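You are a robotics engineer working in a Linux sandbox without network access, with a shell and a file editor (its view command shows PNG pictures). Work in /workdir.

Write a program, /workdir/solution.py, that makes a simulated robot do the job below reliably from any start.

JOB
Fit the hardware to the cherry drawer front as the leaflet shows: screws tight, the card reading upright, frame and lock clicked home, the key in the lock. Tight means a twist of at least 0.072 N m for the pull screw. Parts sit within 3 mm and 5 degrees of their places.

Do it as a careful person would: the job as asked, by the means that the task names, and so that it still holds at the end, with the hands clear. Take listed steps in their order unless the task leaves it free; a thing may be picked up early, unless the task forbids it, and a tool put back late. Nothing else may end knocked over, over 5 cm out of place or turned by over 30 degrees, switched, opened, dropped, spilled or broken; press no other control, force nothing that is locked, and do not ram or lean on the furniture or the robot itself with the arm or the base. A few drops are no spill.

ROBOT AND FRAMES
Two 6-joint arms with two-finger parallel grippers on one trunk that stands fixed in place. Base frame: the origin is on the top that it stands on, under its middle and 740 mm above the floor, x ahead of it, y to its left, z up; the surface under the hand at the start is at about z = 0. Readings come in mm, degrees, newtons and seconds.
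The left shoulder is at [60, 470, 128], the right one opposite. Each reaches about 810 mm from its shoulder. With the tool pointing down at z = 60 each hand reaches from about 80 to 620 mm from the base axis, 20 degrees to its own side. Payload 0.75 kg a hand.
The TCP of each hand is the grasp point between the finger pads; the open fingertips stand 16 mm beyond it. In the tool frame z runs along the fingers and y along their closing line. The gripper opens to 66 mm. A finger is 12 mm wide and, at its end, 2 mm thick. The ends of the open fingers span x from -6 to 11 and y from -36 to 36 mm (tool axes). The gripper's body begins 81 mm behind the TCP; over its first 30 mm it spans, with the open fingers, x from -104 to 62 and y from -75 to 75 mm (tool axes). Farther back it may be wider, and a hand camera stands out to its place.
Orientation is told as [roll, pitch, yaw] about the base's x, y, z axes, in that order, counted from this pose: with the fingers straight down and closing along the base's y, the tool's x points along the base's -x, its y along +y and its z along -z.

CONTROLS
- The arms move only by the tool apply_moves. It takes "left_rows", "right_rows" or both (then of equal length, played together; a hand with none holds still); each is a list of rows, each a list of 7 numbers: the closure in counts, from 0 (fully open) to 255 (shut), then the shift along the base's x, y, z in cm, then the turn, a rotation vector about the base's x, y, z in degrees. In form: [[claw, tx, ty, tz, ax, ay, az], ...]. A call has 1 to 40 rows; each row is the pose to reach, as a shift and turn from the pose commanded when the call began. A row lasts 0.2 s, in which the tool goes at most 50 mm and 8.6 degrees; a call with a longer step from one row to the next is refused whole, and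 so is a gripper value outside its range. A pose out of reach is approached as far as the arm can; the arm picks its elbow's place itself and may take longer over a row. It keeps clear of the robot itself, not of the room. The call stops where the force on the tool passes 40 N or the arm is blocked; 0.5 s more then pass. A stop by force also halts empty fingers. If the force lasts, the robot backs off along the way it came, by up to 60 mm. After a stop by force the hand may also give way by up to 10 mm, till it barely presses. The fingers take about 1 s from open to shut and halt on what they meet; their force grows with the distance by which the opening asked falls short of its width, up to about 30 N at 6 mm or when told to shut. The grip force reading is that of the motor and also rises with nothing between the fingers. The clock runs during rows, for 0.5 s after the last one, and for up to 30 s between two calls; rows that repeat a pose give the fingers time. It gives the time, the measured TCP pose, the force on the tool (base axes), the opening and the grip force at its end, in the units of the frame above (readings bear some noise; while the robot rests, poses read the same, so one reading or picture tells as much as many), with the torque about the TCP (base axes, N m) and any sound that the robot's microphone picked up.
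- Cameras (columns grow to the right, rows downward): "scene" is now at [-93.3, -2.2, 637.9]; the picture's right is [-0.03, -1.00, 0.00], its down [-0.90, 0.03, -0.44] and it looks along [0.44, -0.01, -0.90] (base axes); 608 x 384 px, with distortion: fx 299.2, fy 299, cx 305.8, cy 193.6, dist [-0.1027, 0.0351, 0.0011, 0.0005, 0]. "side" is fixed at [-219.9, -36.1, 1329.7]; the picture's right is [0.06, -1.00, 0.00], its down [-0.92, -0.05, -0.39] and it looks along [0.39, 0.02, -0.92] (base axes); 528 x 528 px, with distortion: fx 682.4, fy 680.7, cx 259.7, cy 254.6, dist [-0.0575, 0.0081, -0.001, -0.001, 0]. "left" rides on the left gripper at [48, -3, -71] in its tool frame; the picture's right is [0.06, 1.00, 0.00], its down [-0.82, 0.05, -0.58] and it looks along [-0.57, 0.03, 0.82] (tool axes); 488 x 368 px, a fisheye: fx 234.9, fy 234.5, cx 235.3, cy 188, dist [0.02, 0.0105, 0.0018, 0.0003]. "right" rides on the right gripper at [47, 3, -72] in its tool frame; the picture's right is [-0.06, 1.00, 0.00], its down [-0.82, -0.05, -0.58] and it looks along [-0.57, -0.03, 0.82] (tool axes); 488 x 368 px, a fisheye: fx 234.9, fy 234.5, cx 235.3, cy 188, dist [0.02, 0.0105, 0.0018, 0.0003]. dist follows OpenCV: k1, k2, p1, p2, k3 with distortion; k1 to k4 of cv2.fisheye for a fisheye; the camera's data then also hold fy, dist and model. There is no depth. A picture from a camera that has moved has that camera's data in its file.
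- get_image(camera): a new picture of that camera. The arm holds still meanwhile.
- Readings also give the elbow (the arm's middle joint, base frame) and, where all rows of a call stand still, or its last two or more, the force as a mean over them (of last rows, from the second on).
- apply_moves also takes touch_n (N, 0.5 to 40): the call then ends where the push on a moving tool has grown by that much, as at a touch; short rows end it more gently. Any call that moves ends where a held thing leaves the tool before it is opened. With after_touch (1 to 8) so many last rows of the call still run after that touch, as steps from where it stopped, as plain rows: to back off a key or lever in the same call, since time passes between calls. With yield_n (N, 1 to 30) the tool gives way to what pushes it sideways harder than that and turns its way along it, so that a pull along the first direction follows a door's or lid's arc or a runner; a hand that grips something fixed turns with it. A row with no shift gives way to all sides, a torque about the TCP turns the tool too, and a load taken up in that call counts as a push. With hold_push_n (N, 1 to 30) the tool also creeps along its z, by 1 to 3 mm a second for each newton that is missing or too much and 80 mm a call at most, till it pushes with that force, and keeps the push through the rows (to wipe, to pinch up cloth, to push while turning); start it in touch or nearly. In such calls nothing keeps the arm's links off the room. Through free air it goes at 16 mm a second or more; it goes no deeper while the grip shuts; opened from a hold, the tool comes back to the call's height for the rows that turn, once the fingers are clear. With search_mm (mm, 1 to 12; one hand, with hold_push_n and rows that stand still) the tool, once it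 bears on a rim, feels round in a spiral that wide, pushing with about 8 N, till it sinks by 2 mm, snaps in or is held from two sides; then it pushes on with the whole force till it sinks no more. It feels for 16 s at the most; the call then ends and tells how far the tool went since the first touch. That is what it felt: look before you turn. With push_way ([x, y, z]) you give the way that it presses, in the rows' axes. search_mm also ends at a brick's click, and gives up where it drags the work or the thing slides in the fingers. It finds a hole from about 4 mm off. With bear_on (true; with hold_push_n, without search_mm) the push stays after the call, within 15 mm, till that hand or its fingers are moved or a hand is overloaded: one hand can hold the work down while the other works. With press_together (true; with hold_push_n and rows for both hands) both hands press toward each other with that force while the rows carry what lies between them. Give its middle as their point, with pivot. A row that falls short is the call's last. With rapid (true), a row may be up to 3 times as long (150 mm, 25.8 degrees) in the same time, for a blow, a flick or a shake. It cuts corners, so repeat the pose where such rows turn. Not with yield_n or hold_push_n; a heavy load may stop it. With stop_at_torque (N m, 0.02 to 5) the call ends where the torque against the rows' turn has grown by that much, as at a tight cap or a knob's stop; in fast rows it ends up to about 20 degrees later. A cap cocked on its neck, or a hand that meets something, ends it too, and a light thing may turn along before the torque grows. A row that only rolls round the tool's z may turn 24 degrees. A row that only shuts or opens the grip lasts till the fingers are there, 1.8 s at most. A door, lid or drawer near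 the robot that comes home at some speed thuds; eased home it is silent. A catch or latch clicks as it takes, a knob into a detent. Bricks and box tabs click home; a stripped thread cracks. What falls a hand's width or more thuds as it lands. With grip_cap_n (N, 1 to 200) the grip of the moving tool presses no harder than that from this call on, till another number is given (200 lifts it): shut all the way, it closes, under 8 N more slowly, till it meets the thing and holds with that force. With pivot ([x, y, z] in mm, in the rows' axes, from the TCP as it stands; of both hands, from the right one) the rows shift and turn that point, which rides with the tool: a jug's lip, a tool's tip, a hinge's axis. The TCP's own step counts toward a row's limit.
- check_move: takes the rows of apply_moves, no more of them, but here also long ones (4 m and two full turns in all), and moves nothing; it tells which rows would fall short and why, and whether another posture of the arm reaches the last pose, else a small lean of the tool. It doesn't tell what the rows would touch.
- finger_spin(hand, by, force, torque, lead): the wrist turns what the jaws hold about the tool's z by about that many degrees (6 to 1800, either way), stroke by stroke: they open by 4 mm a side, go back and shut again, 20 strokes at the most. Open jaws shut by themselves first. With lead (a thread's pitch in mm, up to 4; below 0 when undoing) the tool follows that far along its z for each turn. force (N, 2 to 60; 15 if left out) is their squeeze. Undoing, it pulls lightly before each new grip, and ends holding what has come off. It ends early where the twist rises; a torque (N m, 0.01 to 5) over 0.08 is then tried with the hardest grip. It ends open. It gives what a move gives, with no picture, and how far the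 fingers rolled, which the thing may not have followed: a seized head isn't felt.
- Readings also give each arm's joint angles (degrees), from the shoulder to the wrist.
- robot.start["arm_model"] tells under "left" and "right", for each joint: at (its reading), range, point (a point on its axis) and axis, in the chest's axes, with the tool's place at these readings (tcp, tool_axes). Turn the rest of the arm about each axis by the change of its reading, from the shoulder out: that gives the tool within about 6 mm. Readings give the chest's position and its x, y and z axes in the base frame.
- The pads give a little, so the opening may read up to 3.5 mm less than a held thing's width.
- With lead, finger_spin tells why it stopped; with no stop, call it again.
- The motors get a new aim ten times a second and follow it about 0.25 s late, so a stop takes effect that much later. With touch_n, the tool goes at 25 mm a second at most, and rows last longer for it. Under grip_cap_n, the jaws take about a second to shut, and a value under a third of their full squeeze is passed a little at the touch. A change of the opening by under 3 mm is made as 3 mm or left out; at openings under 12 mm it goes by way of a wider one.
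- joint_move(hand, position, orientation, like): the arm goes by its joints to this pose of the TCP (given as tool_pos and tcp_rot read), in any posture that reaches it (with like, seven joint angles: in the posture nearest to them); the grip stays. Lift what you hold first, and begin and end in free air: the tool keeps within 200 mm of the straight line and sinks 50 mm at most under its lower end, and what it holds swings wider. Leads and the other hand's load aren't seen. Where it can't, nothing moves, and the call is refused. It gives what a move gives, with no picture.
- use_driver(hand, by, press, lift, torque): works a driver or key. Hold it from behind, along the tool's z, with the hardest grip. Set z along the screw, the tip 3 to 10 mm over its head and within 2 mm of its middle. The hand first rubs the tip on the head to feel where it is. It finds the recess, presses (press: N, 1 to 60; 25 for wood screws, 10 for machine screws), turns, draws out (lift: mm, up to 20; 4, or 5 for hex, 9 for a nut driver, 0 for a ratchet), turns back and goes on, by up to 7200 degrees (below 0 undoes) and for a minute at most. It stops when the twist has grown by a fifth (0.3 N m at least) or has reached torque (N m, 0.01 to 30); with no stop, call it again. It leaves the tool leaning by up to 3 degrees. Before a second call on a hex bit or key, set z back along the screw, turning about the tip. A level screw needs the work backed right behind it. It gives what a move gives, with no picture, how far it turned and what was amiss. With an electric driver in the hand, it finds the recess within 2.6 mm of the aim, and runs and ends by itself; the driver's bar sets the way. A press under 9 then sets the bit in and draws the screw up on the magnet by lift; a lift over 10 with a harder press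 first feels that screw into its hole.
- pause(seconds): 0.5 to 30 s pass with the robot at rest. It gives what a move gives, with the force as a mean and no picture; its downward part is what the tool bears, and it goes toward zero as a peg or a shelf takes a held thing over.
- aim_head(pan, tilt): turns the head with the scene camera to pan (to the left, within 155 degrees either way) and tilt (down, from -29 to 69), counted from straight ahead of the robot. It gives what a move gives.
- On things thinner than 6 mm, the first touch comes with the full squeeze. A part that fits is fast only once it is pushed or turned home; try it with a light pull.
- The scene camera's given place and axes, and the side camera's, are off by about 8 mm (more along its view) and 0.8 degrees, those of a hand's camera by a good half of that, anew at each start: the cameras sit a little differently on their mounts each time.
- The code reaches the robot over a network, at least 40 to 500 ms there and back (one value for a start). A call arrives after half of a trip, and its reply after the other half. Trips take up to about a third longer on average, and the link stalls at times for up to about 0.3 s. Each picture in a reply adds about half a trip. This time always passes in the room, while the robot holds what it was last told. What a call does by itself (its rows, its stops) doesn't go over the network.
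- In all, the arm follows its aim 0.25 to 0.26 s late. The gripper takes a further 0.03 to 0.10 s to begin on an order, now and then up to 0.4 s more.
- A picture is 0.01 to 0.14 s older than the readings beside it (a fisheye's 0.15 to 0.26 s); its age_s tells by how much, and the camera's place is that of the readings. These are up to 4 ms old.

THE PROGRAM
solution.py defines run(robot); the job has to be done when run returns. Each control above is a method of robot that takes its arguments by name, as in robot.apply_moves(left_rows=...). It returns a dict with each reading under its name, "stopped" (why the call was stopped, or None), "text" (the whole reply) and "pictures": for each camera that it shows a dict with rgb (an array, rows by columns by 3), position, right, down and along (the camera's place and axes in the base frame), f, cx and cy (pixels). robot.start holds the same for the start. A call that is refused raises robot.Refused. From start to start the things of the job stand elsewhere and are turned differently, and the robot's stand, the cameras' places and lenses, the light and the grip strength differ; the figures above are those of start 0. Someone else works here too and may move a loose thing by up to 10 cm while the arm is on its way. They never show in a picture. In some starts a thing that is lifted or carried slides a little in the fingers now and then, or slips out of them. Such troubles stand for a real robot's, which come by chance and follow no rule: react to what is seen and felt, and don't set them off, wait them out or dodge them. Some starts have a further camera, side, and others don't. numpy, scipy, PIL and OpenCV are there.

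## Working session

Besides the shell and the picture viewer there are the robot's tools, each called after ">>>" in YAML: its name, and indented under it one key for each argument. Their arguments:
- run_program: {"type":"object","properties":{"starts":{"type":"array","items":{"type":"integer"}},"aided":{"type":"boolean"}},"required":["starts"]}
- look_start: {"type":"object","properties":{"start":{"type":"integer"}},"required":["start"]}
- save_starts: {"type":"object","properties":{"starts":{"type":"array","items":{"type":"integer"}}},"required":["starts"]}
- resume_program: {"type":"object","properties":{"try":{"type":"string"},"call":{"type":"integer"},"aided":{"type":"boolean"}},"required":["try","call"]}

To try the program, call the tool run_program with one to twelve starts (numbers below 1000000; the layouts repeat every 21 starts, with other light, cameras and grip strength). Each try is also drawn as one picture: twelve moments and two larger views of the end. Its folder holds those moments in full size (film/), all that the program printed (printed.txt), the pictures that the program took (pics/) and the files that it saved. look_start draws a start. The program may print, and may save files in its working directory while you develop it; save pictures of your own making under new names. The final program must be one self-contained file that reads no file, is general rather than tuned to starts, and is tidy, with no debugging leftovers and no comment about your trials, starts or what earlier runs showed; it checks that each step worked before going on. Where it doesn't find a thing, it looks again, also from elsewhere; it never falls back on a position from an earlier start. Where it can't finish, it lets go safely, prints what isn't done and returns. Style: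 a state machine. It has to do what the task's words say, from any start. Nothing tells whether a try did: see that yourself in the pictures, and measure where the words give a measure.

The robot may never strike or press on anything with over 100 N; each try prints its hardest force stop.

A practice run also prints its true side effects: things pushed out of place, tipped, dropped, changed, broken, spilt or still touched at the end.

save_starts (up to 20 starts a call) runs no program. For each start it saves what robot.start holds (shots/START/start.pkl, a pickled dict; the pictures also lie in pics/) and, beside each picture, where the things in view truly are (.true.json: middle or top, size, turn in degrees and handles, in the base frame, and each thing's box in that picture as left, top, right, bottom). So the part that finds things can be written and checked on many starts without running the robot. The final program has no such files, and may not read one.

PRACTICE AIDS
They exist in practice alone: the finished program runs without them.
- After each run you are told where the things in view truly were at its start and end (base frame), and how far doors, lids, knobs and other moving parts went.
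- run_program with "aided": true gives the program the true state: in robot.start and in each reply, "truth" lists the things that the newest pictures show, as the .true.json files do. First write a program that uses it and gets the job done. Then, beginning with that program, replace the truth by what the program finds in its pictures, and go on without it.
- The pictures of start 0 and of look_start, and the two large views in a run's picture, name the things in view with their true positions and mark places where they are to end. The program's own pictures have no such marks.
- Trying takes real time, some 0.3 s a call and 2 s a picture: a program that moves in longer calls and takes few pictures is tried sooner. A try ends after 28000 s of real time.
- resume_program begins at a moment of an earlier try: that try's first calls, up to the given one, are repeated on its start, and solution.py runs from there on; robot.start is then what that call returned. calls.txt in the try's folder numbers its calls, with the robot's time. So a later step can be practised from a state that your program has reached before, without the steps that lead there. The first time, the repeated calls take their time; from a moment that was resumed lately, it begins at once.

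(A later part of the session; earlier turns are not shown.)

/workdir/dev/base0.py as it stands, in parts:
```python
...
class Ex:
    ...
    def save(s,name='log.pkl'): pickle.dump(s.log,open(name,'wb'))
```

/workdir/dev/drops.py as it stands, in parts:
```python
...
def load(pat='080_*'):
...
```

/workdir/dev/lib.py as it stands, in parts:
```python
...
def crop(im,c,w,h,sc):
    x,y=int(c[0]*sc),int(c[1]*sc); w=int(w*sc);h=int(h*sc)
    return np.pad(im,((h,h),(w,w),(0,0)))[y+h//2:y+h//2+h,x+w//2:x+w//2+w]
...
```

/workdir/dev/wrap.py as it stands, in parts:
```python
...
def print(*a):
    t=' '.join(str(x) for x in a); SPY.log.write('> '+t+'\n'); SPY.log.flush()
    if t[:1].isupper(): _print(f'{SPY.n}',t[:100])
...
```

>>> run_program:
  starts: [115,116,117,118,119,120,121,122,123,124,125,126]

```text
start 115: the program ran to its end; ended at 1052 s after 546 calls; force stops 0; side effects: none; picture: runs/088_start115/film.png
truly, at the start (base frame, mm): cherry drawer front middle [231.0, -35.0, 10.0], turned -91.0 degrees; pull backplate middle [351.0, 253.0, 26.0], turned -86.0 degrees; drawer pull middle [467.0, 260.0, 31.0], turned -86.0 degrees; label card middle [228.0, -431.0, 31.0], turned -90.0 degrees; lock ring middle [292.0, 249.0, 26.0], turned -86.0 degrees; drawer key middle [297.0, 189.0, 25.0], turned -86.0 degrees; pull screw middle [231.0, -281.0, 32.0], turned -61.0 degrees; pull screw middle [266.0, -262.0, 32.0], turned -61.0 degrees; card frame middle [412.0, 257.0, 16.0], turned -86.0 degrees; drawer lock middle [288.0, 309.0, 16.0], turned -86.0 degrees; electric cross screwdriver middle [396.0, -262.0, 159.0], turned -87.0 degrees; way bar (green end pushed in: it drives in; red: o middle [391.0, -262.0, 108.0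], slid to 5.0 (shut -5.0, open 5.0); hardware board middle [377.0, 254.0, 14.0], turned -86.0 degrees; electric cross screwdriver shaft middle [397.0, -262.0, 55.0], turned to -0.0 degrees (shut 0.0, open 360.0); cross screwdriver middle [401.0, -345.0, 101.0], turned -87.0 degrees; tool block middle [399.0, -304.0, 35.0], turned -87.0 degrees
truly, at the end (base frame, mm): cherry drawer front middle [251.0, -7.0, 10.0], turned -5.0 degrees; pull backplate middle [248.0, -41.0, 20.0], turned -5.0 degrees; drawer pull middle [248.0, -41.0, 36.0], turned -4.0 degrees; label card middle [253.0, 25.0, 18.0], turned -5.0 degrees; lock ring middle [368.0, 16.0, 20.0], turned -4.0 degrees; drawer key middle [369.0, 16.0, 31.0], turned -5.0 degrees; pull screw middle [188.0, -36.0, 19.0], turned -17.0 degrees; pull screw middle [308.0, -46.0, 19.0], turned 168.0 degrees; card frame middle [254.0, 25.0, 19.0], turned -5.0 degrees; drawer lock middle [368.0, 16.0, 16.0], turned -4.0 degrees; cross screwdriver middle [401.0, -345.0, 101.0], turned -87.0 degrees; card rest middle [228.0, -431.0, 15.0], turned -90.0 degrees; electric cross screwdriver middle [396.0, -263.0, 159.0], turned -87.0 degrees; way bar (green end pushed in: it drives in; red: o middle [391.0, -263.0, 108.0], slid to 5.0 (shut -5.0, open 5.0); screw block middle [248.0, -272.0, 15.0], turned -61.0 degrees; tool block middle [399.0, -304.0, 35.0], turned -87.0 degrees
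truly, parts that move: way bar (green end pushed in: it drives in; red: o slides from -5 (shut) to 5 (open) mm: 5 at the start, 5 to 5 on the way, 5 at the end; electric cross screwdriver shaft turns from 0 (shut) to 360 (open) degrees: -0 at the start, -4875.1 to 1.2 on the way, -4875 at the end
All the hardware is fitted.

start 116: the program ran to its end; ended at 945 s after 613 calls; force stops 0; side effects: none; picture: runs/088_start116/film.png
truly, at the start (base frame, mm): cherry drawer front middle [279.0, -53.0, 10.0], turned -101.0 degrees; pull backplate middle [257.0, 250.0, 26.0], turned -87.0 degrees; drawer pull middle [372.0, 257.0, 31.0], turned -87.0 degrees; label card middle [267.0, -390.0, 31.0], turned -66.0 degrees; lock ring middle [198.0, 246.0, 26.0], turned -87.0 degrees; drawer key middle [202.0, 186.0, 25.0], turned -87.0 degrees; pull screw middle [299.0, -278.0, 32.0], turned -99.0 degrees; pull screw middle [339.0, -284.0, 32.0], turned -99.0 degrees; card frame middle [318.0, 253.0, 16.0], turned -87.0 degrees; drawer lock middle [194.0, 306.0, 16.0], turned -87.0 degrees; hardware board middle [283.0, 251.0, 14.0], turned -87.0 degrees; electric cross screwdriver middle [483.0, -265.0, 159.0], turned -86.0 degrees; way bar (green end pushed in: it drives in; red: o middle [478.0, -265.0, 108.0], slid to 5.0 (shut -5.0, open 5.0); electric cross screwdriver shaft middle [483.0, -265.0, 55.0], turned to -0.0 degrees (shut 0.0, open 360.0); screw block middle [319.0, -281.0, 15.0], turned -99.0 degrees; cross screwdriver middle [490.0, -348.0, 101.0], turned -86.0 degrees
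truly, at the end (base frame, mm): cherry drawer front middle [266.0, -12.0, 10.0], turned 1.0 degrees; pull backplate middle [266.0, -46.0, 20.0], turned 1.0 degrees; drawer pull middle [266.0, -46.0, 36.0], turned 1.0 degrees; label card middle [265.0, 20.0, 18.0], turned 1.0 degrees; lock ring middle [380.0, 22.0, 20.0], turned 0.0 degrees; drawer key middle [381.0, 22.0, 31.0], turned -1.0 degrees; pull screw middle [206.0, -47.0, 19.0], turned 19.0 degrees; pull screw middle [326.0, -45.0, 19.0], turned -167.0 degrees; card frame middle [265.0, 20.0, 19.0], turned 1.0 degrees; drawer lock middle [380.0, 21.0, 16.0], turned -1.0 degrees; card rest middle [267.0, -390.0, 15.0], turned -66.0 degrees; cross screwdriver middle [490.0, -348.0, 101.0], turned -85.0 degrees; screw block middle [317.0, -282.0, 15.0], turned -100.0 degrees; electric cross screwdriver middle [481.0, -267.0, 159.0], turned -85.0 degrees; hardware board middle [282.0, 252.0, 14.0], turned -87.0 degrees; way bar (green end pushed in: it drives in; red: o middle [477.0, -266.0, 109.0], slid to 5.0 (shut -5.0, open 5.0)
truly, parts that move: way bar (green end pushed in: it drives in; red: o slides from -5 (shut) to 5 (open) mm: 5 at the start, 5 to 5 on the way, 5 at the end; electric cross screwdriver shaft turns from 0 (shut) to 360 (open) degrees: -0 at the start, -4855.1 to -0 on the way, -4855.1 at the end
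All the hardware is fitted.

start 117: the program ran to its end; ended at 913 s after 548 calls; force stops 0; side effects: none; picture: runs/088_start117/film.png
truly, at the start (base frame, mm): cherry drawer front middle [239.0, -56.0, 10.0], turned -85.0 degrees; pull backplate middle [195.0, 247.0, 26.0], turned -94.0 degrees; drawer pull middle [310.0, 238.0, 31.0], turned -94.0 degrees; label card middle [293.0, -418.0, 31.0], turned -56.0 degrees; lock ring middle [136.0, 252.0, 26.0], turned -94.0 degrees; drawer key middle [132.0, 192.0, 25.0], turned -94.0 degrees; pull screw middle [267.0, -302.0, 32.0], turned -95.0 degrees; pull screw middle [307.0, -305.0, 32.0], turned -95.0 degrees; card frame middle [255.0, 243.0, 16.0], turned -94.0 degrees; drawer lock middle [140.0, 311.0, 16.0], turned -94.0 degrees; electric cross screwdriver middle [418.0, -221.0, 159.0], turned -60.0 degrees; way bar (green end pushed in: it drives in; red: o middle [414.0, -224.0, 108.0], slid to 5.0 (shut -5.0, open 5.0); electric cross screwdriver shaft middle [419.0, -221.0, 55.0], turned to -0.0 degrees (shut 0.0, open 360.0); cross screwdriver middle [461.0, -293.0, 101.0], turned -60.0 degrees; tool block middle [440.0, -257.0, 35.0], turned -60.0 degrees; hardware board middle [220.0, 245.0, 14.0], turned -94.0 degrees
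truly, at the end (base frame, mm): cherry drawer front middle [261.0, -14.0, 10.0], turned 0.0 degrees; pull backplate middle [261.0, -48.0, 20.0], turned 0.0 degrees; drawer pull middle [261.0, -48.0, 36.0], turned 0.0 degrees; label card middle [261.0, 19.0, 18.0], turned 0.0 degrees; lock ring middle [376.0, 20.0, 20.0], turned -1.0 degrees; drawer key middle [376.0, 20.0, 31.0], turned 0.0 degrees; pull screw middle [201.0, -48.0, 19.0], turned 10.0 degrees; pull screw middle [321.0, -47.0, 19.0], turned 107.0 degrees; card frame middle [261.0, 18.0, 19.0], turned 0.0 degrees; drawer lock middle [376.0, 19.0, 16.0], turned 0.0 degrees; card rest middle [293.0, -418.0, 15.0], turned -56.0 degrees; screw block middle [286.0, -305.0, 15.0], turned -94.0 degrees; cross screwdriver middle [461.0, -293.0, 101.0], turned -60.0 degrees; electric cross screwdriver middle [417.0, -222.0, 159.0], turned -59.0 degrees; way bar (green end pushed in: it drives in; red: o middle [414.0, -224.0, 108.0], slid to 5.0 (shut -5.0, open 5.0); hardware board middle [220.0, 246.0, 14.0], turned -94.0 degrees
truly, parts that move: way bar (green end pushed in: it drives in; red: o slides from -5 (shut) to 5 (open) mm: 5 at the start, 5 to 5 on the way, 5 at the end; electric cross screwdriver shaft turns from 0 (shut) to 360 (open) degrees: -0 at the start, -5390.9 to -0 on the way, -5390.8 at the end
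All the hardware is fitted.

start 118: the program ran to its end; ended at 933 s after 516 calls; force stops 0; side effects: none; picture: runs/088_start118/film.png
truly, at the start (base frame, mm): cherry drawer front middle [312.0, -45.0, 10.0], turned -84.0 degrees; pull backplate middle [271.0, 285.0, 26.0], turned -67.0 degrees; drawer pull middle [378.0, 329.0, 31.0], turned -67.0 degrees; label card middle [229.0, -419.0, 31.0], turned -67.0 degrees; lock ring middle [216.0, 262.0, 26.0], turned -67.0 degrees; drawer key middle [240.0, 207.0, 25.0], turned -67.0 degrees; pull screw middle [196.0, -286.0, 32.0], turned -64.0 degrees; card frame middle [327.0, 308.0, 16.0], turned -67.0 degrees; drawer lock middle [193.0, 318.0, 16.0], turned -67.0 degrees; hardware board middle [295.0, 295.0, 14.0], turned -67.0 degrees; electric cross screwdriver middle [388.0, -331.0, 159.0], turned -87.0 degrees; way bar (green end pushed in: it drives in; red: o middle [383.0, -331.0, 108.0], slid to 5.0 (shut -5.0, open 5.0); electric cross screwdriver shaft middle [388.0, -331.0, 55.0], turned to -0.0 degrees (shut 0.0, open 360.0); screw block middle [178.0, -294.0, 15.0], turned -64.0 degrees; tool block middle [391.0, -373.0, 35.0], turned -87.0 degrees; drawer front leaflet middle [716.0, -131.0, 133.0], turned -93.0 degrees
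truly, at the end (base frame, mm): cherry drawer front middle [279.0, -18.0, 10.0], turned 10.0 degrees; pull backplate middle [285.0, -51.0, 20.0], turned 10.0 degrees; drawer pull middle [285.0, -52.0, 36.0], turned 10.0 degrees; label card middle [274.0, 14.0, 18.0], turned 10.0 degrees; lock ring middle [387.0, 34.0, 20.0], turned 9.0 degrees; drawer key middle [387.0, 34.0, 31.0], turned 9.0 degrees; pull screw middle [226.0, -62.0, 19.0], turned 27.0 degrees; pull screw middle [344.0, -41.0, 19.0], turned -157.0 degrees; card frame middle [274.0, 14.0, 19.0], turned 10.0 degrees; drawer lock middle [387.0, 33.0, 16.0], turned 9.0 degrees; cross screwdriver middle [393.0, -414.0, 101.0], turned -87.0 degrees; electric cross screwdriver middle [387.0, -331.0, 159.0], turned -87.0 degrees; way bar (green end pushed in: it drives in; red: o middle [383.0, -332.0, 108.0], slid to 5.0 (shut -5.0, open 5.0); card rest middle [229.0, -419.0, 15.0], turned -67.0 degrees; tool block middle [391.0, -373.0, 35.0], turned -87.0 degrees; screw block middle [177.0, -295.0, 15.0], turned -65.0 degrees
truly, parts that move: way bar (green end pushed in: it drives in; red: o slides from -5 (shut) to 5 (open) mm: 5 at the start, 5 to 5 on the way, 5 at the end; electric cross screwdriver shaft turns from 0 (shut) to 360 (open) degrees: -0 at the start, -4854.5 to -0 on the way, -4854 at the end
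All the hardware is fitted.

start 119: the program ran to its end; ended at 894 s after 587 calls; force stops 0; side effects: none; picture: runs/088_start119/film.png
truly, at the start (base frame, mm): cherry drawer front middle [282.0, -64.0, 10.0], turned -76.0 degrees; pull backplate middle [320.0, 289.0, 26.0], turned -73.0 degrees; drawer pull middle [431.0, 324.0, 31.0], turned -73.0 degrees; label card middle [196.0, -357.0, 31.0], turned -91.0 degrees; lock ring middle [264.0, 271.0, 26.0], turned -73.0 degrees; drawer key middle [283.0, 214.0, 25.0], turned -73.0 degrees; pull screw middle [299.0, -308.0, 32.0], turned -75.0 degrees; pull screw middle [337.0, -298.0, 32.0], turned -75.0 degrees; card frame middle [378.0, 307.0, 16.0], turned -73.0 degrees; drawer lock middle [246.0, 328.0, 16.0], turned -73.0 degrees; hardware board middle [345.0, 297.0, 14.0], turned -73.0 degrees; electric cross screwdriver middle [484.0, -274.0, 159.0], turned -56.0 degrees; way bar (green end pushed in: it drives in; red: o middle [480.0, -276.0, 108.0], slid to 5.0 (shut -5.0, open 5.0); screw block middle [318.0, -303.0, 15.0], turned -75.0 degrees; card rest middle [196.0, -357.0, 15.0], turned -91.0 degrees; tool block middle [508.0, -308.0, 35.0], turned -56.0 degrees
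truly, at the end (base frame, mm): cherry drawer front middle [276.0, -25.0, 10.0], turned 9.0 degrees; pull backplate middle [282.0, -58.0, 20.0], turned 9.0 degrees; drawer pull middle [282.0, -58.0, 36.0], turned 9.0 degrees; label card middle [271.0, 7.0, 18.0], turned 9.0 degrees; lock ring middle [384.0, 26.0, 20.0], turned 8.0 degrees; drawer key middle [385.0, 25.0, 31.0], turned 10.0 degrees; pull screw middle [222.0, -68.0, 19.0], turned 86.0 degrees; pull screw middle [341.0, -49.0, 19.0], turned 156.0 degrees; card frame middle [271.0, 7.0, 19.0], turned 9.0 degrees; drawer lock middle [385.0, 25.0, 16.0], turned 11.0 degrees; card rest middle [196.0, -357.0, 15.0], turned -91.0 degrees; screw block middle [317.0, -303.0, 15.0], turned -76.0 degrees; electric cross screwdriver middle [484.0, -275.0, 159.0], turned -54.0 degrees; hardware board middle [344.0, 297.0, 14.0], turned -73.0 degrees; way bar (green end pushed in: it drives in; red: o middle [480.0, -277.0, 108.0], slid to 5.0 (shut -5.0, open 5.0); cross screwdriver middle [532.0, -342.0, 101.0], turned -56.0 degrees
truly, parts that move: way bar (green end pushed in: it drives in; red: o slides from -5 (shut) to 5 (open) mm: 5 at the start, 5 to 5 on the way, 5 at the end; electric cross screwdriver shaft turns from 0 (shut) to 360 (open) degrees: -0 at the start, -4900.9 to -0 on the way, -4900.3 at the end
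All the hardware is fitted.

start 120: the program ran to its end; ended at 1006 s after 617 calls; force stops 0; side effects: none; picture: runs/088_start120/film.png
truly, at the start (base frame, mm): cherry drawer front middle [318.0, -34.0, 10.0], turned -101.0 degrees; pull backplate middle [287.0, 280.0, 26.0], turned -82.0 degrees; drawer pull middle [402.0, 296.0, 31.0], turned -82.0 degrees; label card middle [176.0, -376.0, 31.0], turned -67.0 degrees; lock ring middle [229.0, 272.0, 26.0], turned -82.0 degrees; drawer key middle [238.0, 213.0, 25.0], turned -82.0 degrees; pull screw middle [235.0, -265.0, 32.0], turned -101.0 degrees; pull screw middle [274.0, -273.0, 32.0], turned -101.0 degrees; card frame middle [348.0, 289.0, 16.0], turned -82.0 degrees; drawer lock middle [221.0, 332.0, 16.0], turned -82.0 degrees; hardware board middle [313.0, 284.0, 14.0], turned -82.0 degrees; screw block middle [255.0, -269.0, 15.0], turned -101.0 degrees; electric cross screwdriver middle [430.0, -343.0, 159.0], turned -107.0 degrees; way bar (green end pushed in: it drives in; red: o middle [425.0, -341.0, 108.0], slid to 5.0 (shut -5.0, open 5.0); electric cross screwdriver shaft middle [431.0, -342.0, 55.0], turned to -0.0 degrees (shut 0.0, open 360.0); drawer front leaflet middle [661.0, -48.0, 133.0], turned -105.0 degrees
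truly, at the end (base frame, mm): cherry drawer front middle [272.0, -16.0, 10.0], turned 6.0 degrees; pull backplate middle [275.0, -50.0, 20.0], turned 6.0 degrees; drawer pull middle [275.0, -50.0, 36.0], turned 7.0 degrees; label card middle [268.0, 16.0, 18.0], turned 6.0 degrees; lock ring middle [382.0, 29.0, 20.0], turned 6.0 degrees; drawer key middle [382.0, 29.0, 31.0], turned 8.0 degrees; pull screw middle [216.0, -56.0, 19.0], turned -35.0 degrees; pull screw middle [335.0, -43.0, 19.0], turned 161.0 degrees; card frame middle [268.0, 16.0, 19.0], turned 6.0 degrees; drawer lock middle [382.0, 29.0, 16.0], turned 7.0 degrees; cross screwdriver middle [407.0, -423.0, 101.0], turned -107.0 degrees; electric cross screwdriver middle [428.0, -344.0, 159.0], turned -106.0 degrees; way bar (green end pushed in: it drives in; red: o middle [425.0, -342.0, 108.0], slid to 5.0 (shut -5.0, open 5.0); card rest middle [176.0, -376.0, 15.0], turned -67.0 degrees; tool block middle [419.0, -383.0, 35.0], turned -107.0 degrees; hardware board middle [311.0, 285.0, 14.0], turned -82.0 degrees
truly, parts that move: way bar (green end pushed in: it drives in; red: o slides from -5 (shut) to 5 (open) mm: 5 at the start, 5 to 5 on the way, 5 at the end; electric cross screwdriver shaft turns from 0 (shut) to 360 (open) degrees: -0 at the start, -4804.5 to 0.8 on the way, -4804.2 at the end
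Trouble in tuck: the front is not where it was
All the hardware is fitted.

start 121: the program ran to its end; ended at 1051 s after 552 calls; force stops 0; side effects: none; picture: runs/088_start121/film.png
truly, at the start (base frame, mm): cherry drawer front middle [245.0, -76.0, 10.0], turned -92.0 degrees; pull backplate middle [297.0, 247.0, 26.0], turned -90.0 degrees; drawer pull middle [413.0, 247.0, 31.0], turned -90.0 degrees; label card middle [278.0, -397.0, 31.0], turned -105.0 degrees; lock ring middle [238.0, 247.0, 26.0], turned -90.0 degrees; drawer key middle [239.0, 187.0, 25.0], turned -90.0 degrees; pull screw middle [190.0, -298.0, 32.0], turned -101.0 degrees; pull screw middle [229.0, -305.0, 32.0], turned -101.0 degrees; card frame middle [358.0, 247.0, 16.0], turned -90.0 degrees; drawer lock middle [238.0, 307.0, 16.0], turned -90.0 degrees; hardware board middle [323.0, 247.0, 14.0], turned -90.0 degrees; electric cross screwdriver middle [382.0, -324.0, 159.0], turned -96.0 degrees; way bar (green end pushed in: it drives in; red: o middle [378.0, -323.0, 108.0], slid to 5.0 (shut -5.0, open 5.0); electric cross screwdriver shaft middle [383.0, -324.0, 55.0], turned to -0.0 degrees (shut 0.0, open 360.0); cross screwdriver middle [374.0, -407.0, 101.0], turned -96.0 degrees; screw block middle [209.0, -301.0, 15.0], turned -101.0 degrees
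truly, at the end (base frame, mm): cherry drawer front middle [268.0, -22.0, 10.0], turned 16.0 degrees; pull backplate middle [277.0, -55.0, 20.0], turned 17.0 degrees; drawer pull middle [278.0, -55.0, 36.0], turned 17.0 degrees; label card middle [258.0, 8.0, 18.0], turned 16.0 degrees; lock ring middle [369.0, 41.0, 20.0], turned 14.0 degrees; drawer key middle [369.0, 41.0, 31.0], turned 15.0 degrees; pull screw middle [220.0, -72.0, 19.0], turned -23.0 degrees; pull screw middle [335.0, -38.0, 19.0], turned 161.0 degrees; card frame middle [259.0, 8.0, 19.0], turned 16.0 degrees; drawer lock middle [369.0, 41.0, 16.0], turned 17.0 degrees; cross screwdriver middle [375.0, -407.0, 101.0], turned -96.0 degrees; electric cross screwdriver middle [381.0, -325.0, 159.0], turned -96.0 degrees; way bar (green end pushed in: it drives in; red: o middle [376.0, -324.0, 108.0], slid to 5.0 (shut -5.0, open 5.0); card rest middle [278.0, -397.0, 15.0], turned -105.0 degrees; tool block middle [378.0, -366.0, 35.0], turned -96.0 degrees; screw block middle [207.0, -303.0, 15.0], turned -102.0 degrees
truly, parts that move: way bar (green end pushed in: it drives in; red: o slides from -5 (shut) to 5 (open) mm: 5 at the start, 5 to 5 on the way, 5 at the end; electric cross screwdriver shaft turns from 0 (shut) to 360 (open) degrees: -0 at the start, -4902.8 to -0 on the way, -4902.5 at the end
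All the hardware is fitted.

start 122: the program ran to its end; ended at 891 s after 539 calls; force stops 0; side effects: none; picture: runs/088_start122/film.png
truly, at the start (base frame, mm): cherry drawer front middle [252.0, -66.0, 10.0], turned -87.0 degrees; pull backplate middle [338.0, 261.0, 26.0], turned -103.0 degrees; drawer pull middle [451.0, 235.0, 31.0], turned -103.0 degrees; label card middle [330.0, -353.0, 31.0], turned -84.0 degrees; lock ring middle [280.0, 274.0, 26.0], turned -103.0 degrees; drawer key middle [268.0, 215.0, 25.0], turned -103.0 degrees; pull screw middle [199.0, -305.0, 32.0], turned -100.0 degrees; pull screw middle [238.0, -312.0, 32.0], turned -100.0 degrees; card frame middle [397.0, 247.0, 16.0], turned -103.0 degrees; drawer lock middle [294.0, 332.0, 16.0], turned -103.0 degrees; hardware board middle [363.0, 255.0, 14.0], turned -103.0 degrees; electric cross screwdriver middle [503.0, -301.0, 159.0], turned -125.0 degrees; way bar (green end pushed in: it drives in; red: o middle [500.0, -298.0, 108.0], slid to 5.0 (shut -5.0, open 5.0); cross screwdriver middle [457.0, -370.0, 101.0], turned -125.0 degrees; screw block middle [219.0, -308.0, 15.0], turned -100.0 degrees; tool block middle [480.0, -336.0, 35.0], turned -125.0 degrees
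truly, at the end (base frame, mm): cherry drawer front middle [269.0, -22.0, 10.0], turned 10.0 degrees; pull backplate middle [274.0, -55.0, 20.0], turned 10.0 degrees; drawer pull middle [274.0, -56.0, 36.0], turned 9.0 degrees; label card middle [264.0, 10.0, 18.0], turned 10.0 degrees; lock ring middle [376.0, 29.0, 20.0], turned 10.0 degrees; drawer key middle [376.0, 29.0, 31.0], turned 10.0 degrees; pull screw middle [215.0, -66.0, 19.0], turned -7.0 degrees; pull screw middle [334.0, -46.0, 19.0], turned -163.0 degrees; card frame middle [263.0, 9.0, 19.0], turned 10.0 degrees; drawer lock middle [377.0, 29.0, 16.0], turned 10.0 degrees; cross screwdriver middle [458.0, -370.0, 101.0], turned -125.0 degrees; card rest middle [330.0, -353.0, 15.0], turned -84.0 degrees; screw block middle [217.0, -310.0, 15.0], turned -100.0 degrees; electric cross screwdriver middle [504.0, -300.0, 159.0], turned -125.0 degrees; way bar (green end pushed in: it drives in; red: o middle [501.0, -297.0, 108.0], slid to 5.0 (shut -5.0, open 5.0); hardware board middle [363.0, 257.0, 14.0], turned -104.0 degrees
truly, parts that move: way bar (green end pushed in: it drives in; red: o slides from -5 (shut) to 5 (open) mm: 5 at the start, 5 to 5 on the way, 5 at the end; electric cross screwdriver shaft turns from 0 (shut) to 360 (open) degrees: -0 at the start, -5262.8 to -0 on the way, -5262.8 at the end
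All the hardware is fitted.

start 123: the program ran to its end; ended at 806 s after 513 calls; force stops 0; side effects: none; picture: runs/088_start123/film.png
truly, at the start (base frame, mm): cherry drawer front middle [308.0, -65.0, 10.0], turned -88.0 degrees; pull backplate middle [325.0, 284.0, 26.0], turned -71.0 degrees; drawer pull middle [435.0, 321.0, 31.0], turned -71.0 degrees; label card middle [361.0, -311.0, 31.0], turned -60.0 degrees; lock ring middle [269.0, 265.0, 26.0], turned -71.0 degrees; drawer key middle [289.0, 208.0, 25.0], turned -71.0 degrees; pull screw middle [188.0, -291.0, 32.0], turned -107.0 degrees; pull screw middle [226.0, -303.0, 32.0], turned -107.0 degrees; card frame middle [383.0, 303.0, 16.0], turned -71.0 degrees; drawer lock middle [250.0, 321.0, 16.0], turned -71.0 degrees; hardware board middle [350.0, 292.0, 14.0], turned -71.0 degrees; electric cross screwdriver middle [469.0, -310.0, 159.0], turned -78.0 degrees; way bar (green end pushed in: it drives in; red: o middle [465.0, -311.0, 108.0], slid to 5.0 (shut -5.0, open 5.0); screw block middle [207.0, -297.0, 15.0], turned -107.0 degrees; card rest middle [361.0, -311.0, 15.0], turned -60.0 degrees; electric cross screwdriver shaft middle [470.0, -310.0, 55.0], turned to -0.0 degrees (shut 0.0, open 360.0)
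truly, at the end (base frame, mm): cherry drawer front middle [287.0, -25.0, 10.0], turned 10.0 degrees; pull backplate middle [293.0, -58.0, 20.0], turned 11.0 degrees; drawer pull middle [293.0, -58.0, 36.0], turned 11.0 degrees; label card middle [282.0, 6.0, 18.0], turned 10.0 degrees; lock ring middle [394.0, 27.0, 20.0], turned 11.0 degrees; drawer key middle [395.0, 27.0, 31.0], turned 11.0 degrees; pull screw middle [234.0, -69.0, 19.0], turned -5.0 degrees; pull screw middle [352.0, -48.0, 19.0], turned -174.0 degrees; card frame middle [281.0, 6.0, 19.0], turned 10.0 degrees; drawer lock middle [394.0, 27.0, 16.0], turned 8.0 degrees; electric cross screwdriver middle [470.0, -311.0, 159.0], turned -79.0 degrees; cross screwdriver middle [487.0, -392.0, 101.0], turned -78.0 degrees; screw block middle [205.0, -298.0, 15.0], turned -107.0 degrees; way bar (green end pushed in: it drives in; red: o middle [465.0, -311.0, 109.0], slid to 5.0 (shut -5.0, open 5.0); card rest middle [361.0, -311.0, 15.0], turned -60.0 degrees; hardware board middle [349.0, 292.0, 14.0], turned -71.0 degrees
truly, parts that move: way bar (green end pushed in: it drives in; red: o slides from -5 (shut) to 5 (open) mm: 5 at the start, 5 to 5 on the way, 5 at the end; electric cross screwdriver shaft turns from 0 (shut) to 360 (open) degrees: -0 at the start, -4873 to -0 on the way, -4872.8 at the end
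All the hardware is fitted.

start 124: the program ran to its end; ended at 872 s after 561 calls; force stops 0; side effects: none; picture: runs/088_start124/film.png
truly, at the start (base frame, mm): cherry drawer front middle [272.0, -46.0, 10.0], turned -90.0 degrees; pull backplate middle [272.0, 262.0, 26.0], turned -71.0 degrees; drawer pull middle [382.0, 300.0, 31.0], turned -71.0 degrees; label card middle [248.0, -431.0, 31.0], turned -87.0 degrees; lock ring middle [217.0, 243.0, 26.0], turned -71.0 degrees; drawer key middle [237.0, 187.0, 25.0], turned -71.0 degrees; pull screw middle [203.0, -311.0, 32.0], turned -93.0 degrees; pull screw middle [243.0, -314.0, 32.0], turned -93.0 degrees; card frame middle [330.0, 282.0, 16.0], turned -71.0 degrees; drawer lock middle [197.0, 300.0, 16.0], turned -71.0 degrees; hardware board middle [297.0, 271.0, 14.0], turned -71.0 degrees; electric cross screwdriver middle [485.0, -255.0, 159.0], turned -72.0 degrees; way bar (green end pushed in: it drives in; red: o middle [480.0, -256.0, 108.0], slid to 5.0 (shut -5.0, open 5.0); electric cross screwdriver shaft middle [486.0, -254.0, 55.0], turned to -0.0 degrees (shut 0.0, open 360.0); screw block middle [223.0, -312.0, 15.0], turned -93.0 degrees; cross screwdriver middle [512.0, -334.0, 101.0], turned -72.0 degrees
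truly, at the end (base frame, mm): cherry drawer front middle [264.0, -16.0, 10.0], turned -5.0 degrees; pull backplate middle [261.0, -50.0, 20.0], turned -5.0 degrees; drawer pull middle [261.0, -50.0, 36.0], turned -5.0 degrees; label card middle [267.0, 16.0, 18.0], turned -5.0 degrees; lock ring middle [382.0, 7.0, 20.0], turned -5.0 degrees; drawer key middle [382.0, 7.0, 31.0], turned -5.0 degrees; pull screw middle [202.0, -45.0, 19.0], turned 41.0 degrees; pull screw middle [321.0, -55.0, 19.0], turned -173.0 degrees; card frame middle [267.0, 16.0, 19.0], turned -5.0 degrees; drawer lock middle [382.0, 6.0, 16.0], turned -5.0 degrees; card rest middle [248.0, -431.0, 15.0], turned -87.0 degrees; screw block middle [219.0, -314.0, 15.0], turned -93.0 degrees; cross screwdriver middle [512.0, -334.0, 101.0], turned -72.0 degrees; hardware board middle [297.0, 271.0, 14.0], turned -71.0 degrees; electric cross screwdriver middle [488.0, -256.0, 159.0], turned -68.0 degrees; way bar (green end pushed in: it drives in; red: o middle [483.0, -257.0, 109.0], slid to 5.0 (shut -5.0, open 5.0)
truly, parts that move: way bar (green end pushed in: it drives in; red: o slides from -5 (shut) to 5 (open) mm: 5 at the start, 5 to 5 on the way, 5 at the end; electric cross screwdriver shaft turns from 0 (shut) to 360 (open) degrees: -0 at the start, -4764.3 to -0 on the way, -4764.2 at the end
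All the hardware is fitted.

start 125: the program ran to its end; ended at 1088 s after 652 calls; force stops 0; side effects: none; picture: runs/088_start125/film.png
truly, at the start (base frame, mm): cherry drawer front middle [238.0, -51.0, 10.0], turned -81.0 degrees; pull backplate middle [313.0, 278.0, 26.0], turned -60.0 degrees; drawer pull middle [413.0, 337.0, 31.0], turned -60.0 degrees; label card middle [317.0, -328.0, 31.0], turned -105.0 degrees; lock ring middle [262.0, 249.0, 26.0], turned -60.0 degrees; drawer key middle [293.0, 197.0, 25.0], turned -60.0 degrees; pull screw middle [150.0, -275.0, 32.0], turned -94.0 degrees; pull screw middle [190.0, -278.0, 32.0], turned -94.0 degrees; card frame middle [366.0, 309.0, 16.0], turned -60.0 degrees; drawer lock middle [232.0, 300.0, 16.0], turned -60.0 degrees; electric cross screwdriver middle [447.0, -241.0, 159.0], turned -60.0 degrees; way bar (green end pushed in: it drives in; red: o middle [443.0, -244.0, 108.0], slid to 5.0 (shut -5.0, open 5.0); cross screwdriver middle [490.0, -313.0, 101.0], turned -60.0 degrees; hardware board middle [336.0, 292.0, 14.0], turned -60.0 degrees; tool block middle [469.0, -277.0, 35.0], turned -60.0 degrees; card rest middle [317.0, -328.0, 15.0], turned -105.0 degrees
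truly, at the end (base frame, mm): cherry drawer front middle [258.0, -20.0, 10.0], turned 10.0 degrees; pull backplate middle [264.0, -53.0, 20.0], turned 10.0 degrees; drawer pull middle [264.0, -54.0, 36.0], turned 9.0 degrees; label card middle [252.0, 12.0, 18.0], turned 10.0 degrees; lock ring middle [366.0, 31.0, 20.0], turned 14.0 degrees; drawer key middle [366.0, 31.0, 31.0], turned 10.0 degrees; pull screw middle [205.0, -64.0, 19.0], turned -8.0 degrees; pull screw middle [323.0, -43.0, 19.0], turned -164.0 degrees; card frame middle [252.0, 11.0, 19.0], turned 10.0 degrees; drawer lock middle [366.0, 31.0, 16.0], turned 10.0 degrees; card rest middle [317.0, -328.0, 15.0], turned -105.0 degrees; electric cross screwdriver middle [447.0, -240.0, 159.0], turned -60.0 degrees; cross screwdriver middle [490.0, -313.0, 101.0], turned -60.0 degrees; screw block middle [168.0, -277.0, 15.0], turned -93.0 degrees; hardware board middle [335.0, 292.0, 14.0], turned -60.0 degrees; way bar (green end pushed in: it drives in; red: o middle [443.0, -243.0, 108.0], slid to 5.0 (shut -5.0, open 5.0)
truly, parts that move: way bar (green end pushed in: it drives in; red: o slides from -5 (shut) to 5 (open) mm: 5 at the start, 5 to 5 on the way, 5 at the end; electric cross screwdriver shaft turns from 0 (shut) to 360 (open) degrees: -0 at the start, -4771.4 to 1.3 on the way, -4770.8 at the end
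All the hardware is fitted.

start 126: the program ran to its end; ended at 990 s after 579 calls; force stops 0; side effects: none; picture: runs/088_start126/film.png
truly, at the start (base frame, mm): cherry drawer front middle [232.0, -15.0, 10.0], turned -83.0 degrees; pull backplate middle [387.0, 289.0, 26.0], turned -88.0 degrees; drawer pull middle [503.0, 293.0, 31.0], turned -88.0 degrees; label card middle [183.0, -358.0, 31.0], turned -52.0 degrees; lock ring middle [328.0, 288.0, 26.0], turned -88.0 degrees; drawer key middle [331.0, 228.0, 25.0], turned -88.0 degrees; pull screw middle [234.0, -257.0, 32.0], turned -78.0 degrees; pull screw middle [273.0, -249.0, 32.0], turned -78.0 degrees; card frame middle [448.0, 291.0, 16.0], turned -88.0 degrees; drawer lock middle [326.0, 348.0, 16.0], turned -88.0 degrees; hardware board middle [413.0, 290.0, 14.0], turned -88.0 degrees; electric cross screwdriver middle [382.0, -285.0, 159.0], turned -99.0 degrees; way bar (green end pushed in: it drives in; red: o middle [377.0, -284.0, 108.0], slid to 5.0 (shut -5.0, open 5.0); electric cross screwdriver shaft middle [383.0, -285.0, 55.0], turned to -0.0 degrees (shut 0.0, open 360.0); screw block middle [253.0, -253.0, 15.0], turned -78.0 degrees; cross screwdriver middle [370.0, -367.0, 101.0], turned -99.0 degrees
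truly, at the end (base frame, mm): cherry drawer front middle [256.0, 0.0, 10.0], turned -5.0 degrees; pull backplate middle [252.0, -34.0, 20.0], turned -5.0 degrees; drawer pull middle [252.0, -34.0, 36.0], turned -6.0 degrees; label card middle [259.0, 32.0, 18.0], turned -5.0 degrees; lock ring middle [373.0, 21.0, 20.0], turned -6.0 degrees; drawer key middle [373.0, 21.0, 31.0], turned -5.0 degrees; pull screw middle [193.0, -29.0, 19.0], turned -3.0 degrees; pull screw middle [312.0, -40.0, 19.0], turned 162.0 degrees; card frame middle [259.0, 32.0, 19.0], turned -5.0 degrees; drawer lock middle [373.0, 21.0, 16.0], turned -5.0 degrees; cross screwdriver middle [370.0, -367.0, 101.0], turned -99.0 degrees; electric cross screwdriver middle [381.0, -287.0, 159.0], turned -99.0 degrees; way bar (green end pushed in: it drives in; red: o middle [377.0, -285.0, 108.0], slid to 5.0 (shut -5.0, open 5.0); card rest middle [183.0, -358.0, 15.0], turned -52.0 degrees; tool block middle [376.0, -327.0, 35.0], turned -99.0 degrees; screw block middle [250.0, -257.0, 15.0], turned -77.0 degrees
truly, parts that move: way bar (green end pushed in: it drives in; red: o slides from -5 (shut) to 5 (open) mm: 5 at the start, 5 to 5 on the way, 5 at the end; electric cross screwdriver shaft turns from 0 (shut) to 360 (open) degrees: -0 at the start, -4881.9 to -0 on the way, -4881.9 at the end
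Trouble in lift: the left arm was stopped: stopped in row 6 (left hand): the held thing left the tool
All the hardware is fitted.
```

```bash
cd /workdir; ls runs/088_start120 runs/088_start120/film; cat runs/088_start120/printed.txt runs/088_start126/printed.txt; python3 - <<'E'
import numpy as np
# end poses as told: front, plate, pull, card, ring, key, screw, screw, frame, lock  (x, y, yaw)
D={115:[(251,-7,-5),(248,-41,-5),(248,-41,-4),(253,25,-5),(368,16,-4),(369,16,-5),(188,-36),(308,-46),(254,25,-5),(368,16,-4)],
116:[(266,-12,1),(266,-46,1),(266,-46,1),(265,20,1),(380,22,0),(381,22,-1),(206,-47),(326,-45),(265,20,1),(380,21,-1)],
117:[(261,-14,0),(261,-48,0),(261,-48,0),(261,19,0),(376,20,-1),(376,20,0),(201,-48),(321,-47),(261,18,0),(376,19,0)],
118:[(279,-18,10),(285,-51,10),(285,-52,10),(274,14,10),(387,34,9),(387,34,9),(226,-62),(344,-41),(274,14,10),(387,33,9)],
119:[(276,-25,9),(282,-58,9),(282,-58,9),(271,7,9),(384,26,8),(385,25,10),(222,-68),(341,-49),(271,7,9),(385,25,11)],
120:[(272,-16,6),(275,-50,6),(275,-50,7),(268,16,6),(382,29,6),(382,29,8),(216,-56),(335,-43),(268,16,6),(382,29,7)],
121:[(268,-22,16),(277,-55,17),(278,-55,17),(258,8,16),(369,41,14),(369,41,15),(220,-72),(335,-38),(259,8,16),(369,41,17)],
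122:[(269,-22,10),(274,-55,10),(274,-56,9),(264,10,10),(376,29,10),(376,29,10),(215,-66),(334,-46),(263,9,10),(377,29,10)],
123:[(287,-25,10),(293,-58,11),(293,-58,11),(282,6,10),(394,27,11),(395,27,11),(234,-69),(352,-48),(281,6,10),(394,27,8)],
124:[(264,-16,-5),(261,-50,-5),(261,-50,-5),(267,16,-5),(382,7,-5),(382,7,-5),(202,-45),(321,-55),(267,16,-5),(382,6,-5)],
125:[(258,-20,10),(264,-53,10),(264,-54,9),(252,12,10),(366,31,14),(366,31,10),(205,-64),(323,-43),(252,11,10),(366,31,10)],
126:[(256,0,-5),(252,-34,-5),(252,-34,-6),(259,32,-5),(373,21,-6),(373,21,-5),(193,-29),(312,-40),(259,32,-5),(373,21,-5)]}
H=[(0,-34),(0,-34),(0,32),(115,32),(115,32),(-60,-34),(60,-34),(0,32),(115,32)]
for s,v in D.items():
    x,y,a=v[0]; c,n=np.cos(np.radians(a)),np.sin(np.radians(a))
    e=[np.hypot(c*(p[0]-x)+n*(p[1]-y)-h[0],-n*(p[0]-x)+c*(p[1]-y)-h[1]) for p,h in zip(v[1:],H)]
    print(s,'max mm %.1f'%max(e),'max deg',max(abs(p[2]-a) for p in v[1:] if len(p)>2))
E
grep -n "LOCK_X\|PULL_ROW\|CARD_ROW" src/40_models.py | head -4
```

```text
runs/088_start120:
calls.txt
film
film.png
pics
printed.txt
solution.py

runs/088_start120/film:
00_0s.png
01_39s.png
02_88s.png
03_131s.png
04_182s.png
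05_257s.png
06_355s.png
07_496s.png
08_684s.png
09_762s.png
10_893s.png
11_1006s.png
Trouble in tuck: the front is not where it was
All the hardware is fitted.
Trouble in lift: the left arm was stopped: stopped in row 6 (left hand): the held thing left the tool
All the hardware is fitted.
115 max mm 1.3 max deg 1
116 max mm 1.1 max deg 2
117 max mm 2.0 max deg 1
118 max mm 0.7 max deg 1
119 max mm 1.5 max deg 2
120 max mm 1.5 max deg 2
121 max mm 1.4 max deg 2
122 max mm 1.0 max deg 1
123 max mm 0.9 max deg 2
124 max mm 1.3 max deg 0
125 max mm 0.7 max deg 4
126 max mm 1.2 max deg 1
8:PULL_ROW, CARD_ROW, LOCK_X, SCREW_X = -34, 32, 115, 60
42:        parts += [rectangle(0, PULL_ROW, TOP, 151.9, 30.2, (16, 6), DARK, INSIDE)]
43:        parts += [circle(s * SCREW_X, PULL_ROW, TOP - 1.4, 5.2, 14, DARK) for s in (-1, 1)]
45:        parts += [rectangle(0, PULL_ROW, TOP + 3, 149.5, 27.6, (30, 8), ANY, INSIDE)]
```

View /workdir/runs/088_start120/film.png

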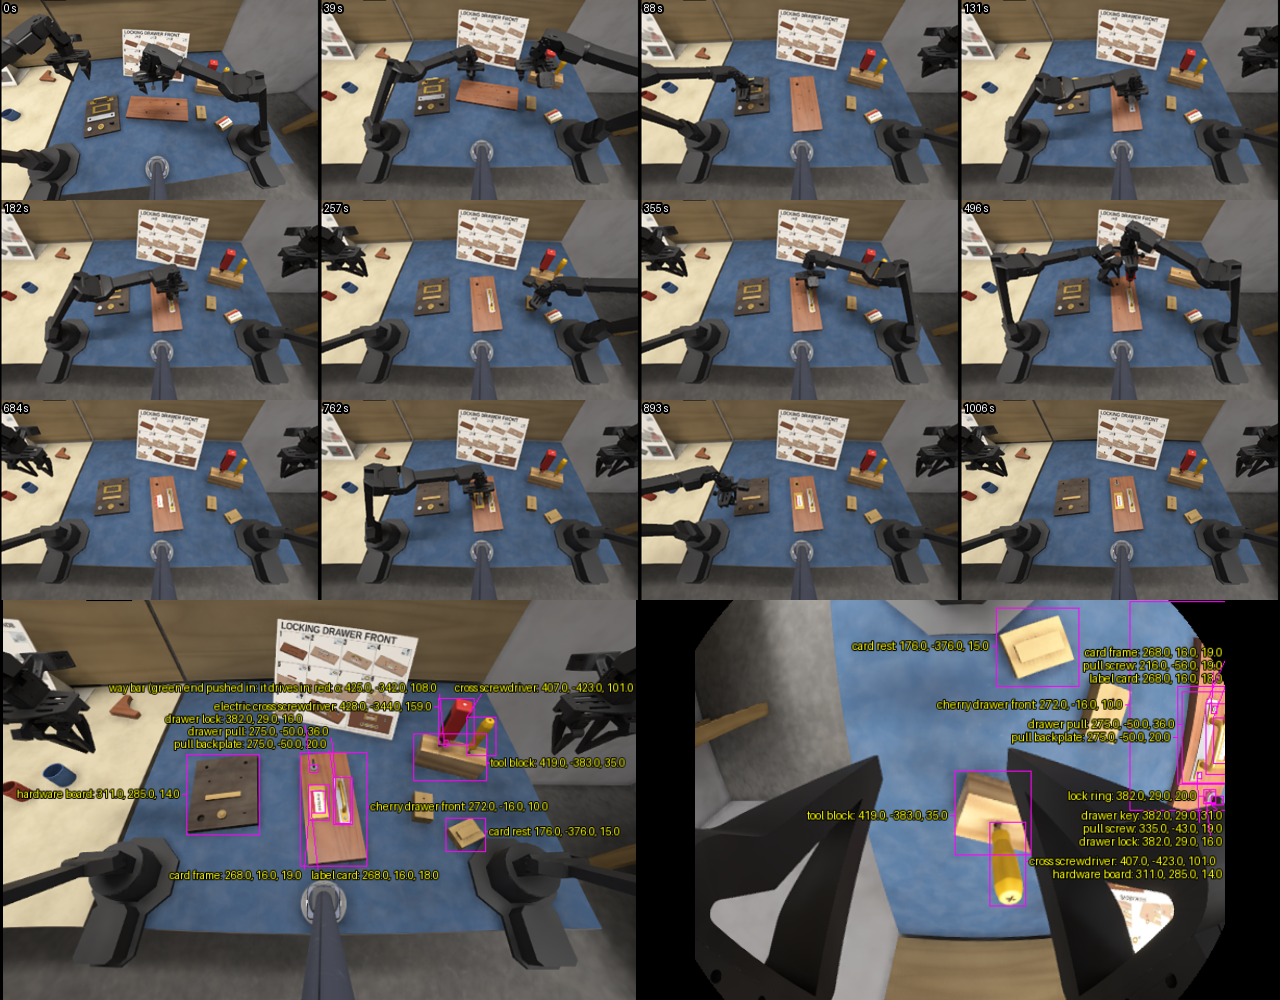

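```bash
cd /workdir && python3 - <<'E'
from PIL import Image, ImageDraw
import glob
W=Image.new('RGB',(400*4,302*3))
for i,s in enumerate(range(115,127)):
    f=sorted(glob.glob(f'runs/088_start{s}/pics/*_left.png'))[-1]
    im=Image.open(f).convert('RGB').resize((400,302)); ImageDraw.Draw(im).text((4,4),f'{s} {f[-12:]}',fill=(255,255,0))
    W.paste(im,(400*(i%4),302*(i//4)))
W.save('/tmp/m.png')
E
cmp solution.py runs/088_start126/solution.py && echo same; grep -c . runs/088_start126/calls.txt
```

```text
same
579
```

View /tmp/m.png

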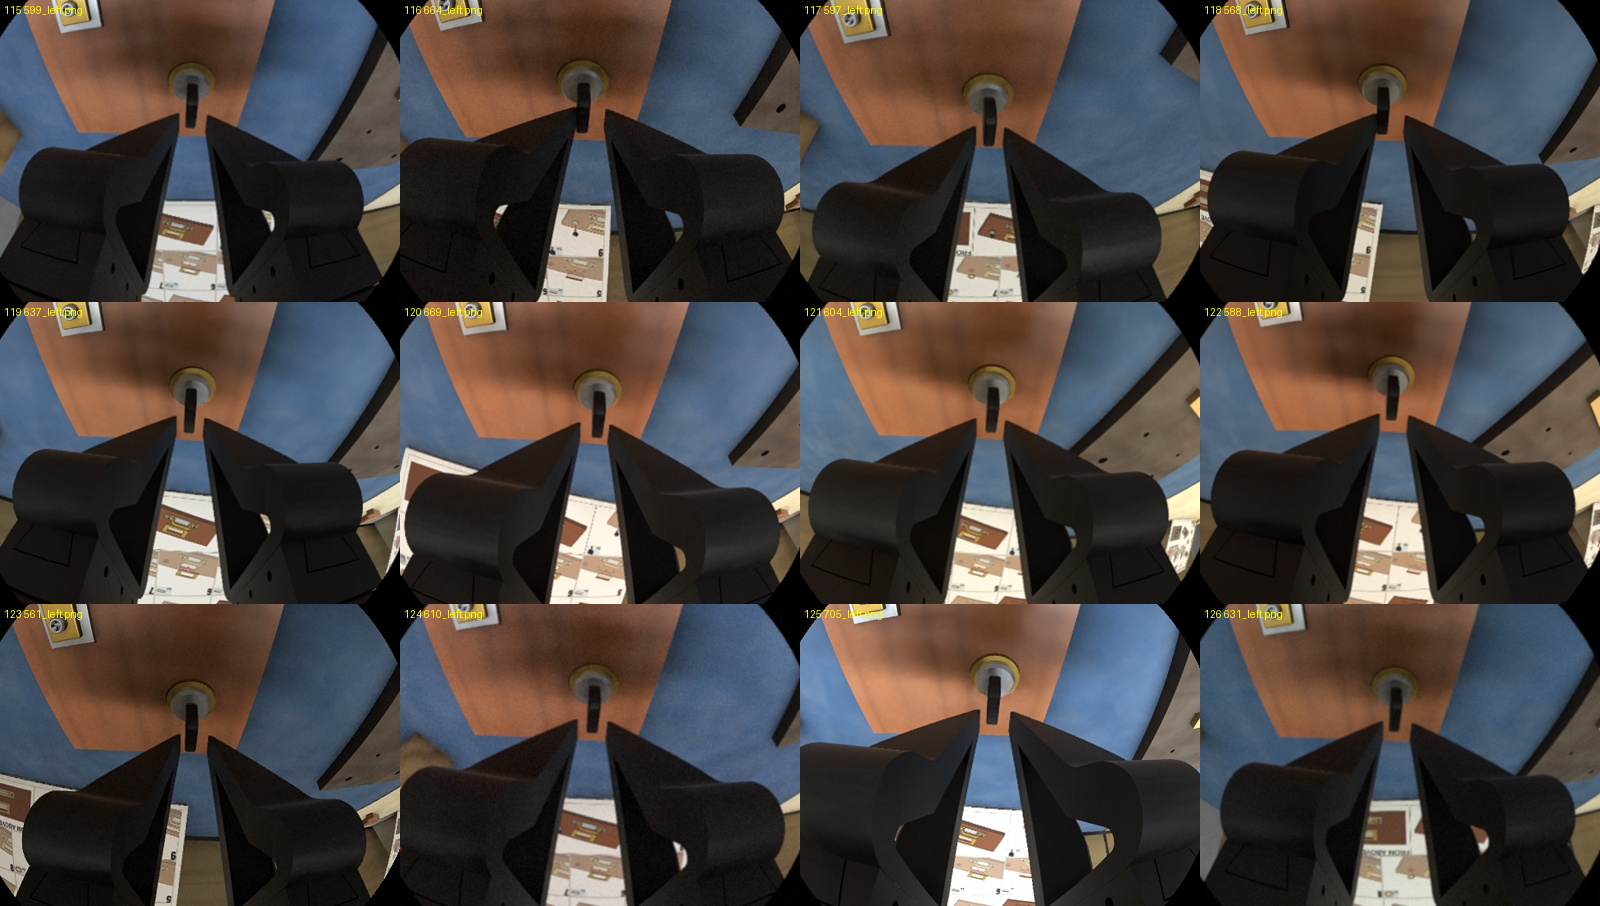

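```bash
cd /workdir && python3 - <<'E'
from PIL import Image, ImageDraw
import glob, json, numpy as np
W=Image.new('RGB',(400*4,302*4))
front={115:(251,-7),116:(266,-12),117:(261,-14),118:(279,-18),119:(276,-25),120:(272,-16),121:(268,-22),122:(269,-22),123:(287,-25),124:(264,-16),125:(258,-20),126:(256,0)}
for i,s in enumerate(range(115,127)):
    fs=sorted(glob.glob(f'runs/088_start{s}/pics/*_left.png'))[-45:]
    def miss(f):
        d=json.load(open(f[:-4]+'.json')); p=np.array(d['position']); a=np.array(d['along'])
        v=np.array([front[s][0],front[s][1]+32,19])-p; return -v@a/np.linalg.norm(v)
    f=min(fs,key=miss)
    im=Image.open(f).convert('RGB').resize((400,302)); ImageDraw.Draw(im).text((4,4),f'{s} {f[-12:]}',fill=(255,255,0))
    W.paste(im,(400*(i%4),302*(i//4)))
# where the left hand looked in start 126
fs=sorted(glob.glob('runs/088_start126/pics/*_left.png'))
last=None
for f in fs:
    p=np.round(json.load(open(f[:-4]+'.json'))['position'])
    if last is None or np.linalg.norm((p-last)[:2])>40: print(f[-12:],p)
    last=p
W.crop((0,0,1600,906)).save('/tmp/m.png')
E
```

```text
000_left.png [400. 343. 286.]
010_left.png [195. 467. 354.]
017_left.png [198.  69. 232.]
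036_left.png [385. 356. 186.]
056_left.png [186. -33. 159.]
074_left.png [494. 350. 190.]
101_left.png [200. -36. 177.]
269_left.png [123. 122. 105.]
271_left.png [281. 117. 102.]
305_left.png [239. 113.  99.]
307_left.png [402. 106. 102.]
413_left.png [442. 332. 186.]
454_left.png [210.  25. 168.]
485_left.png [319. 328. 183.]
502_left.png [331.  24. 160.]
531_left.png [319. 393. 180.]
550_left.png [330.  19. 177.]
582_left.png [326. 298. 166.]
600_left.png [302.  22. 178.]
```

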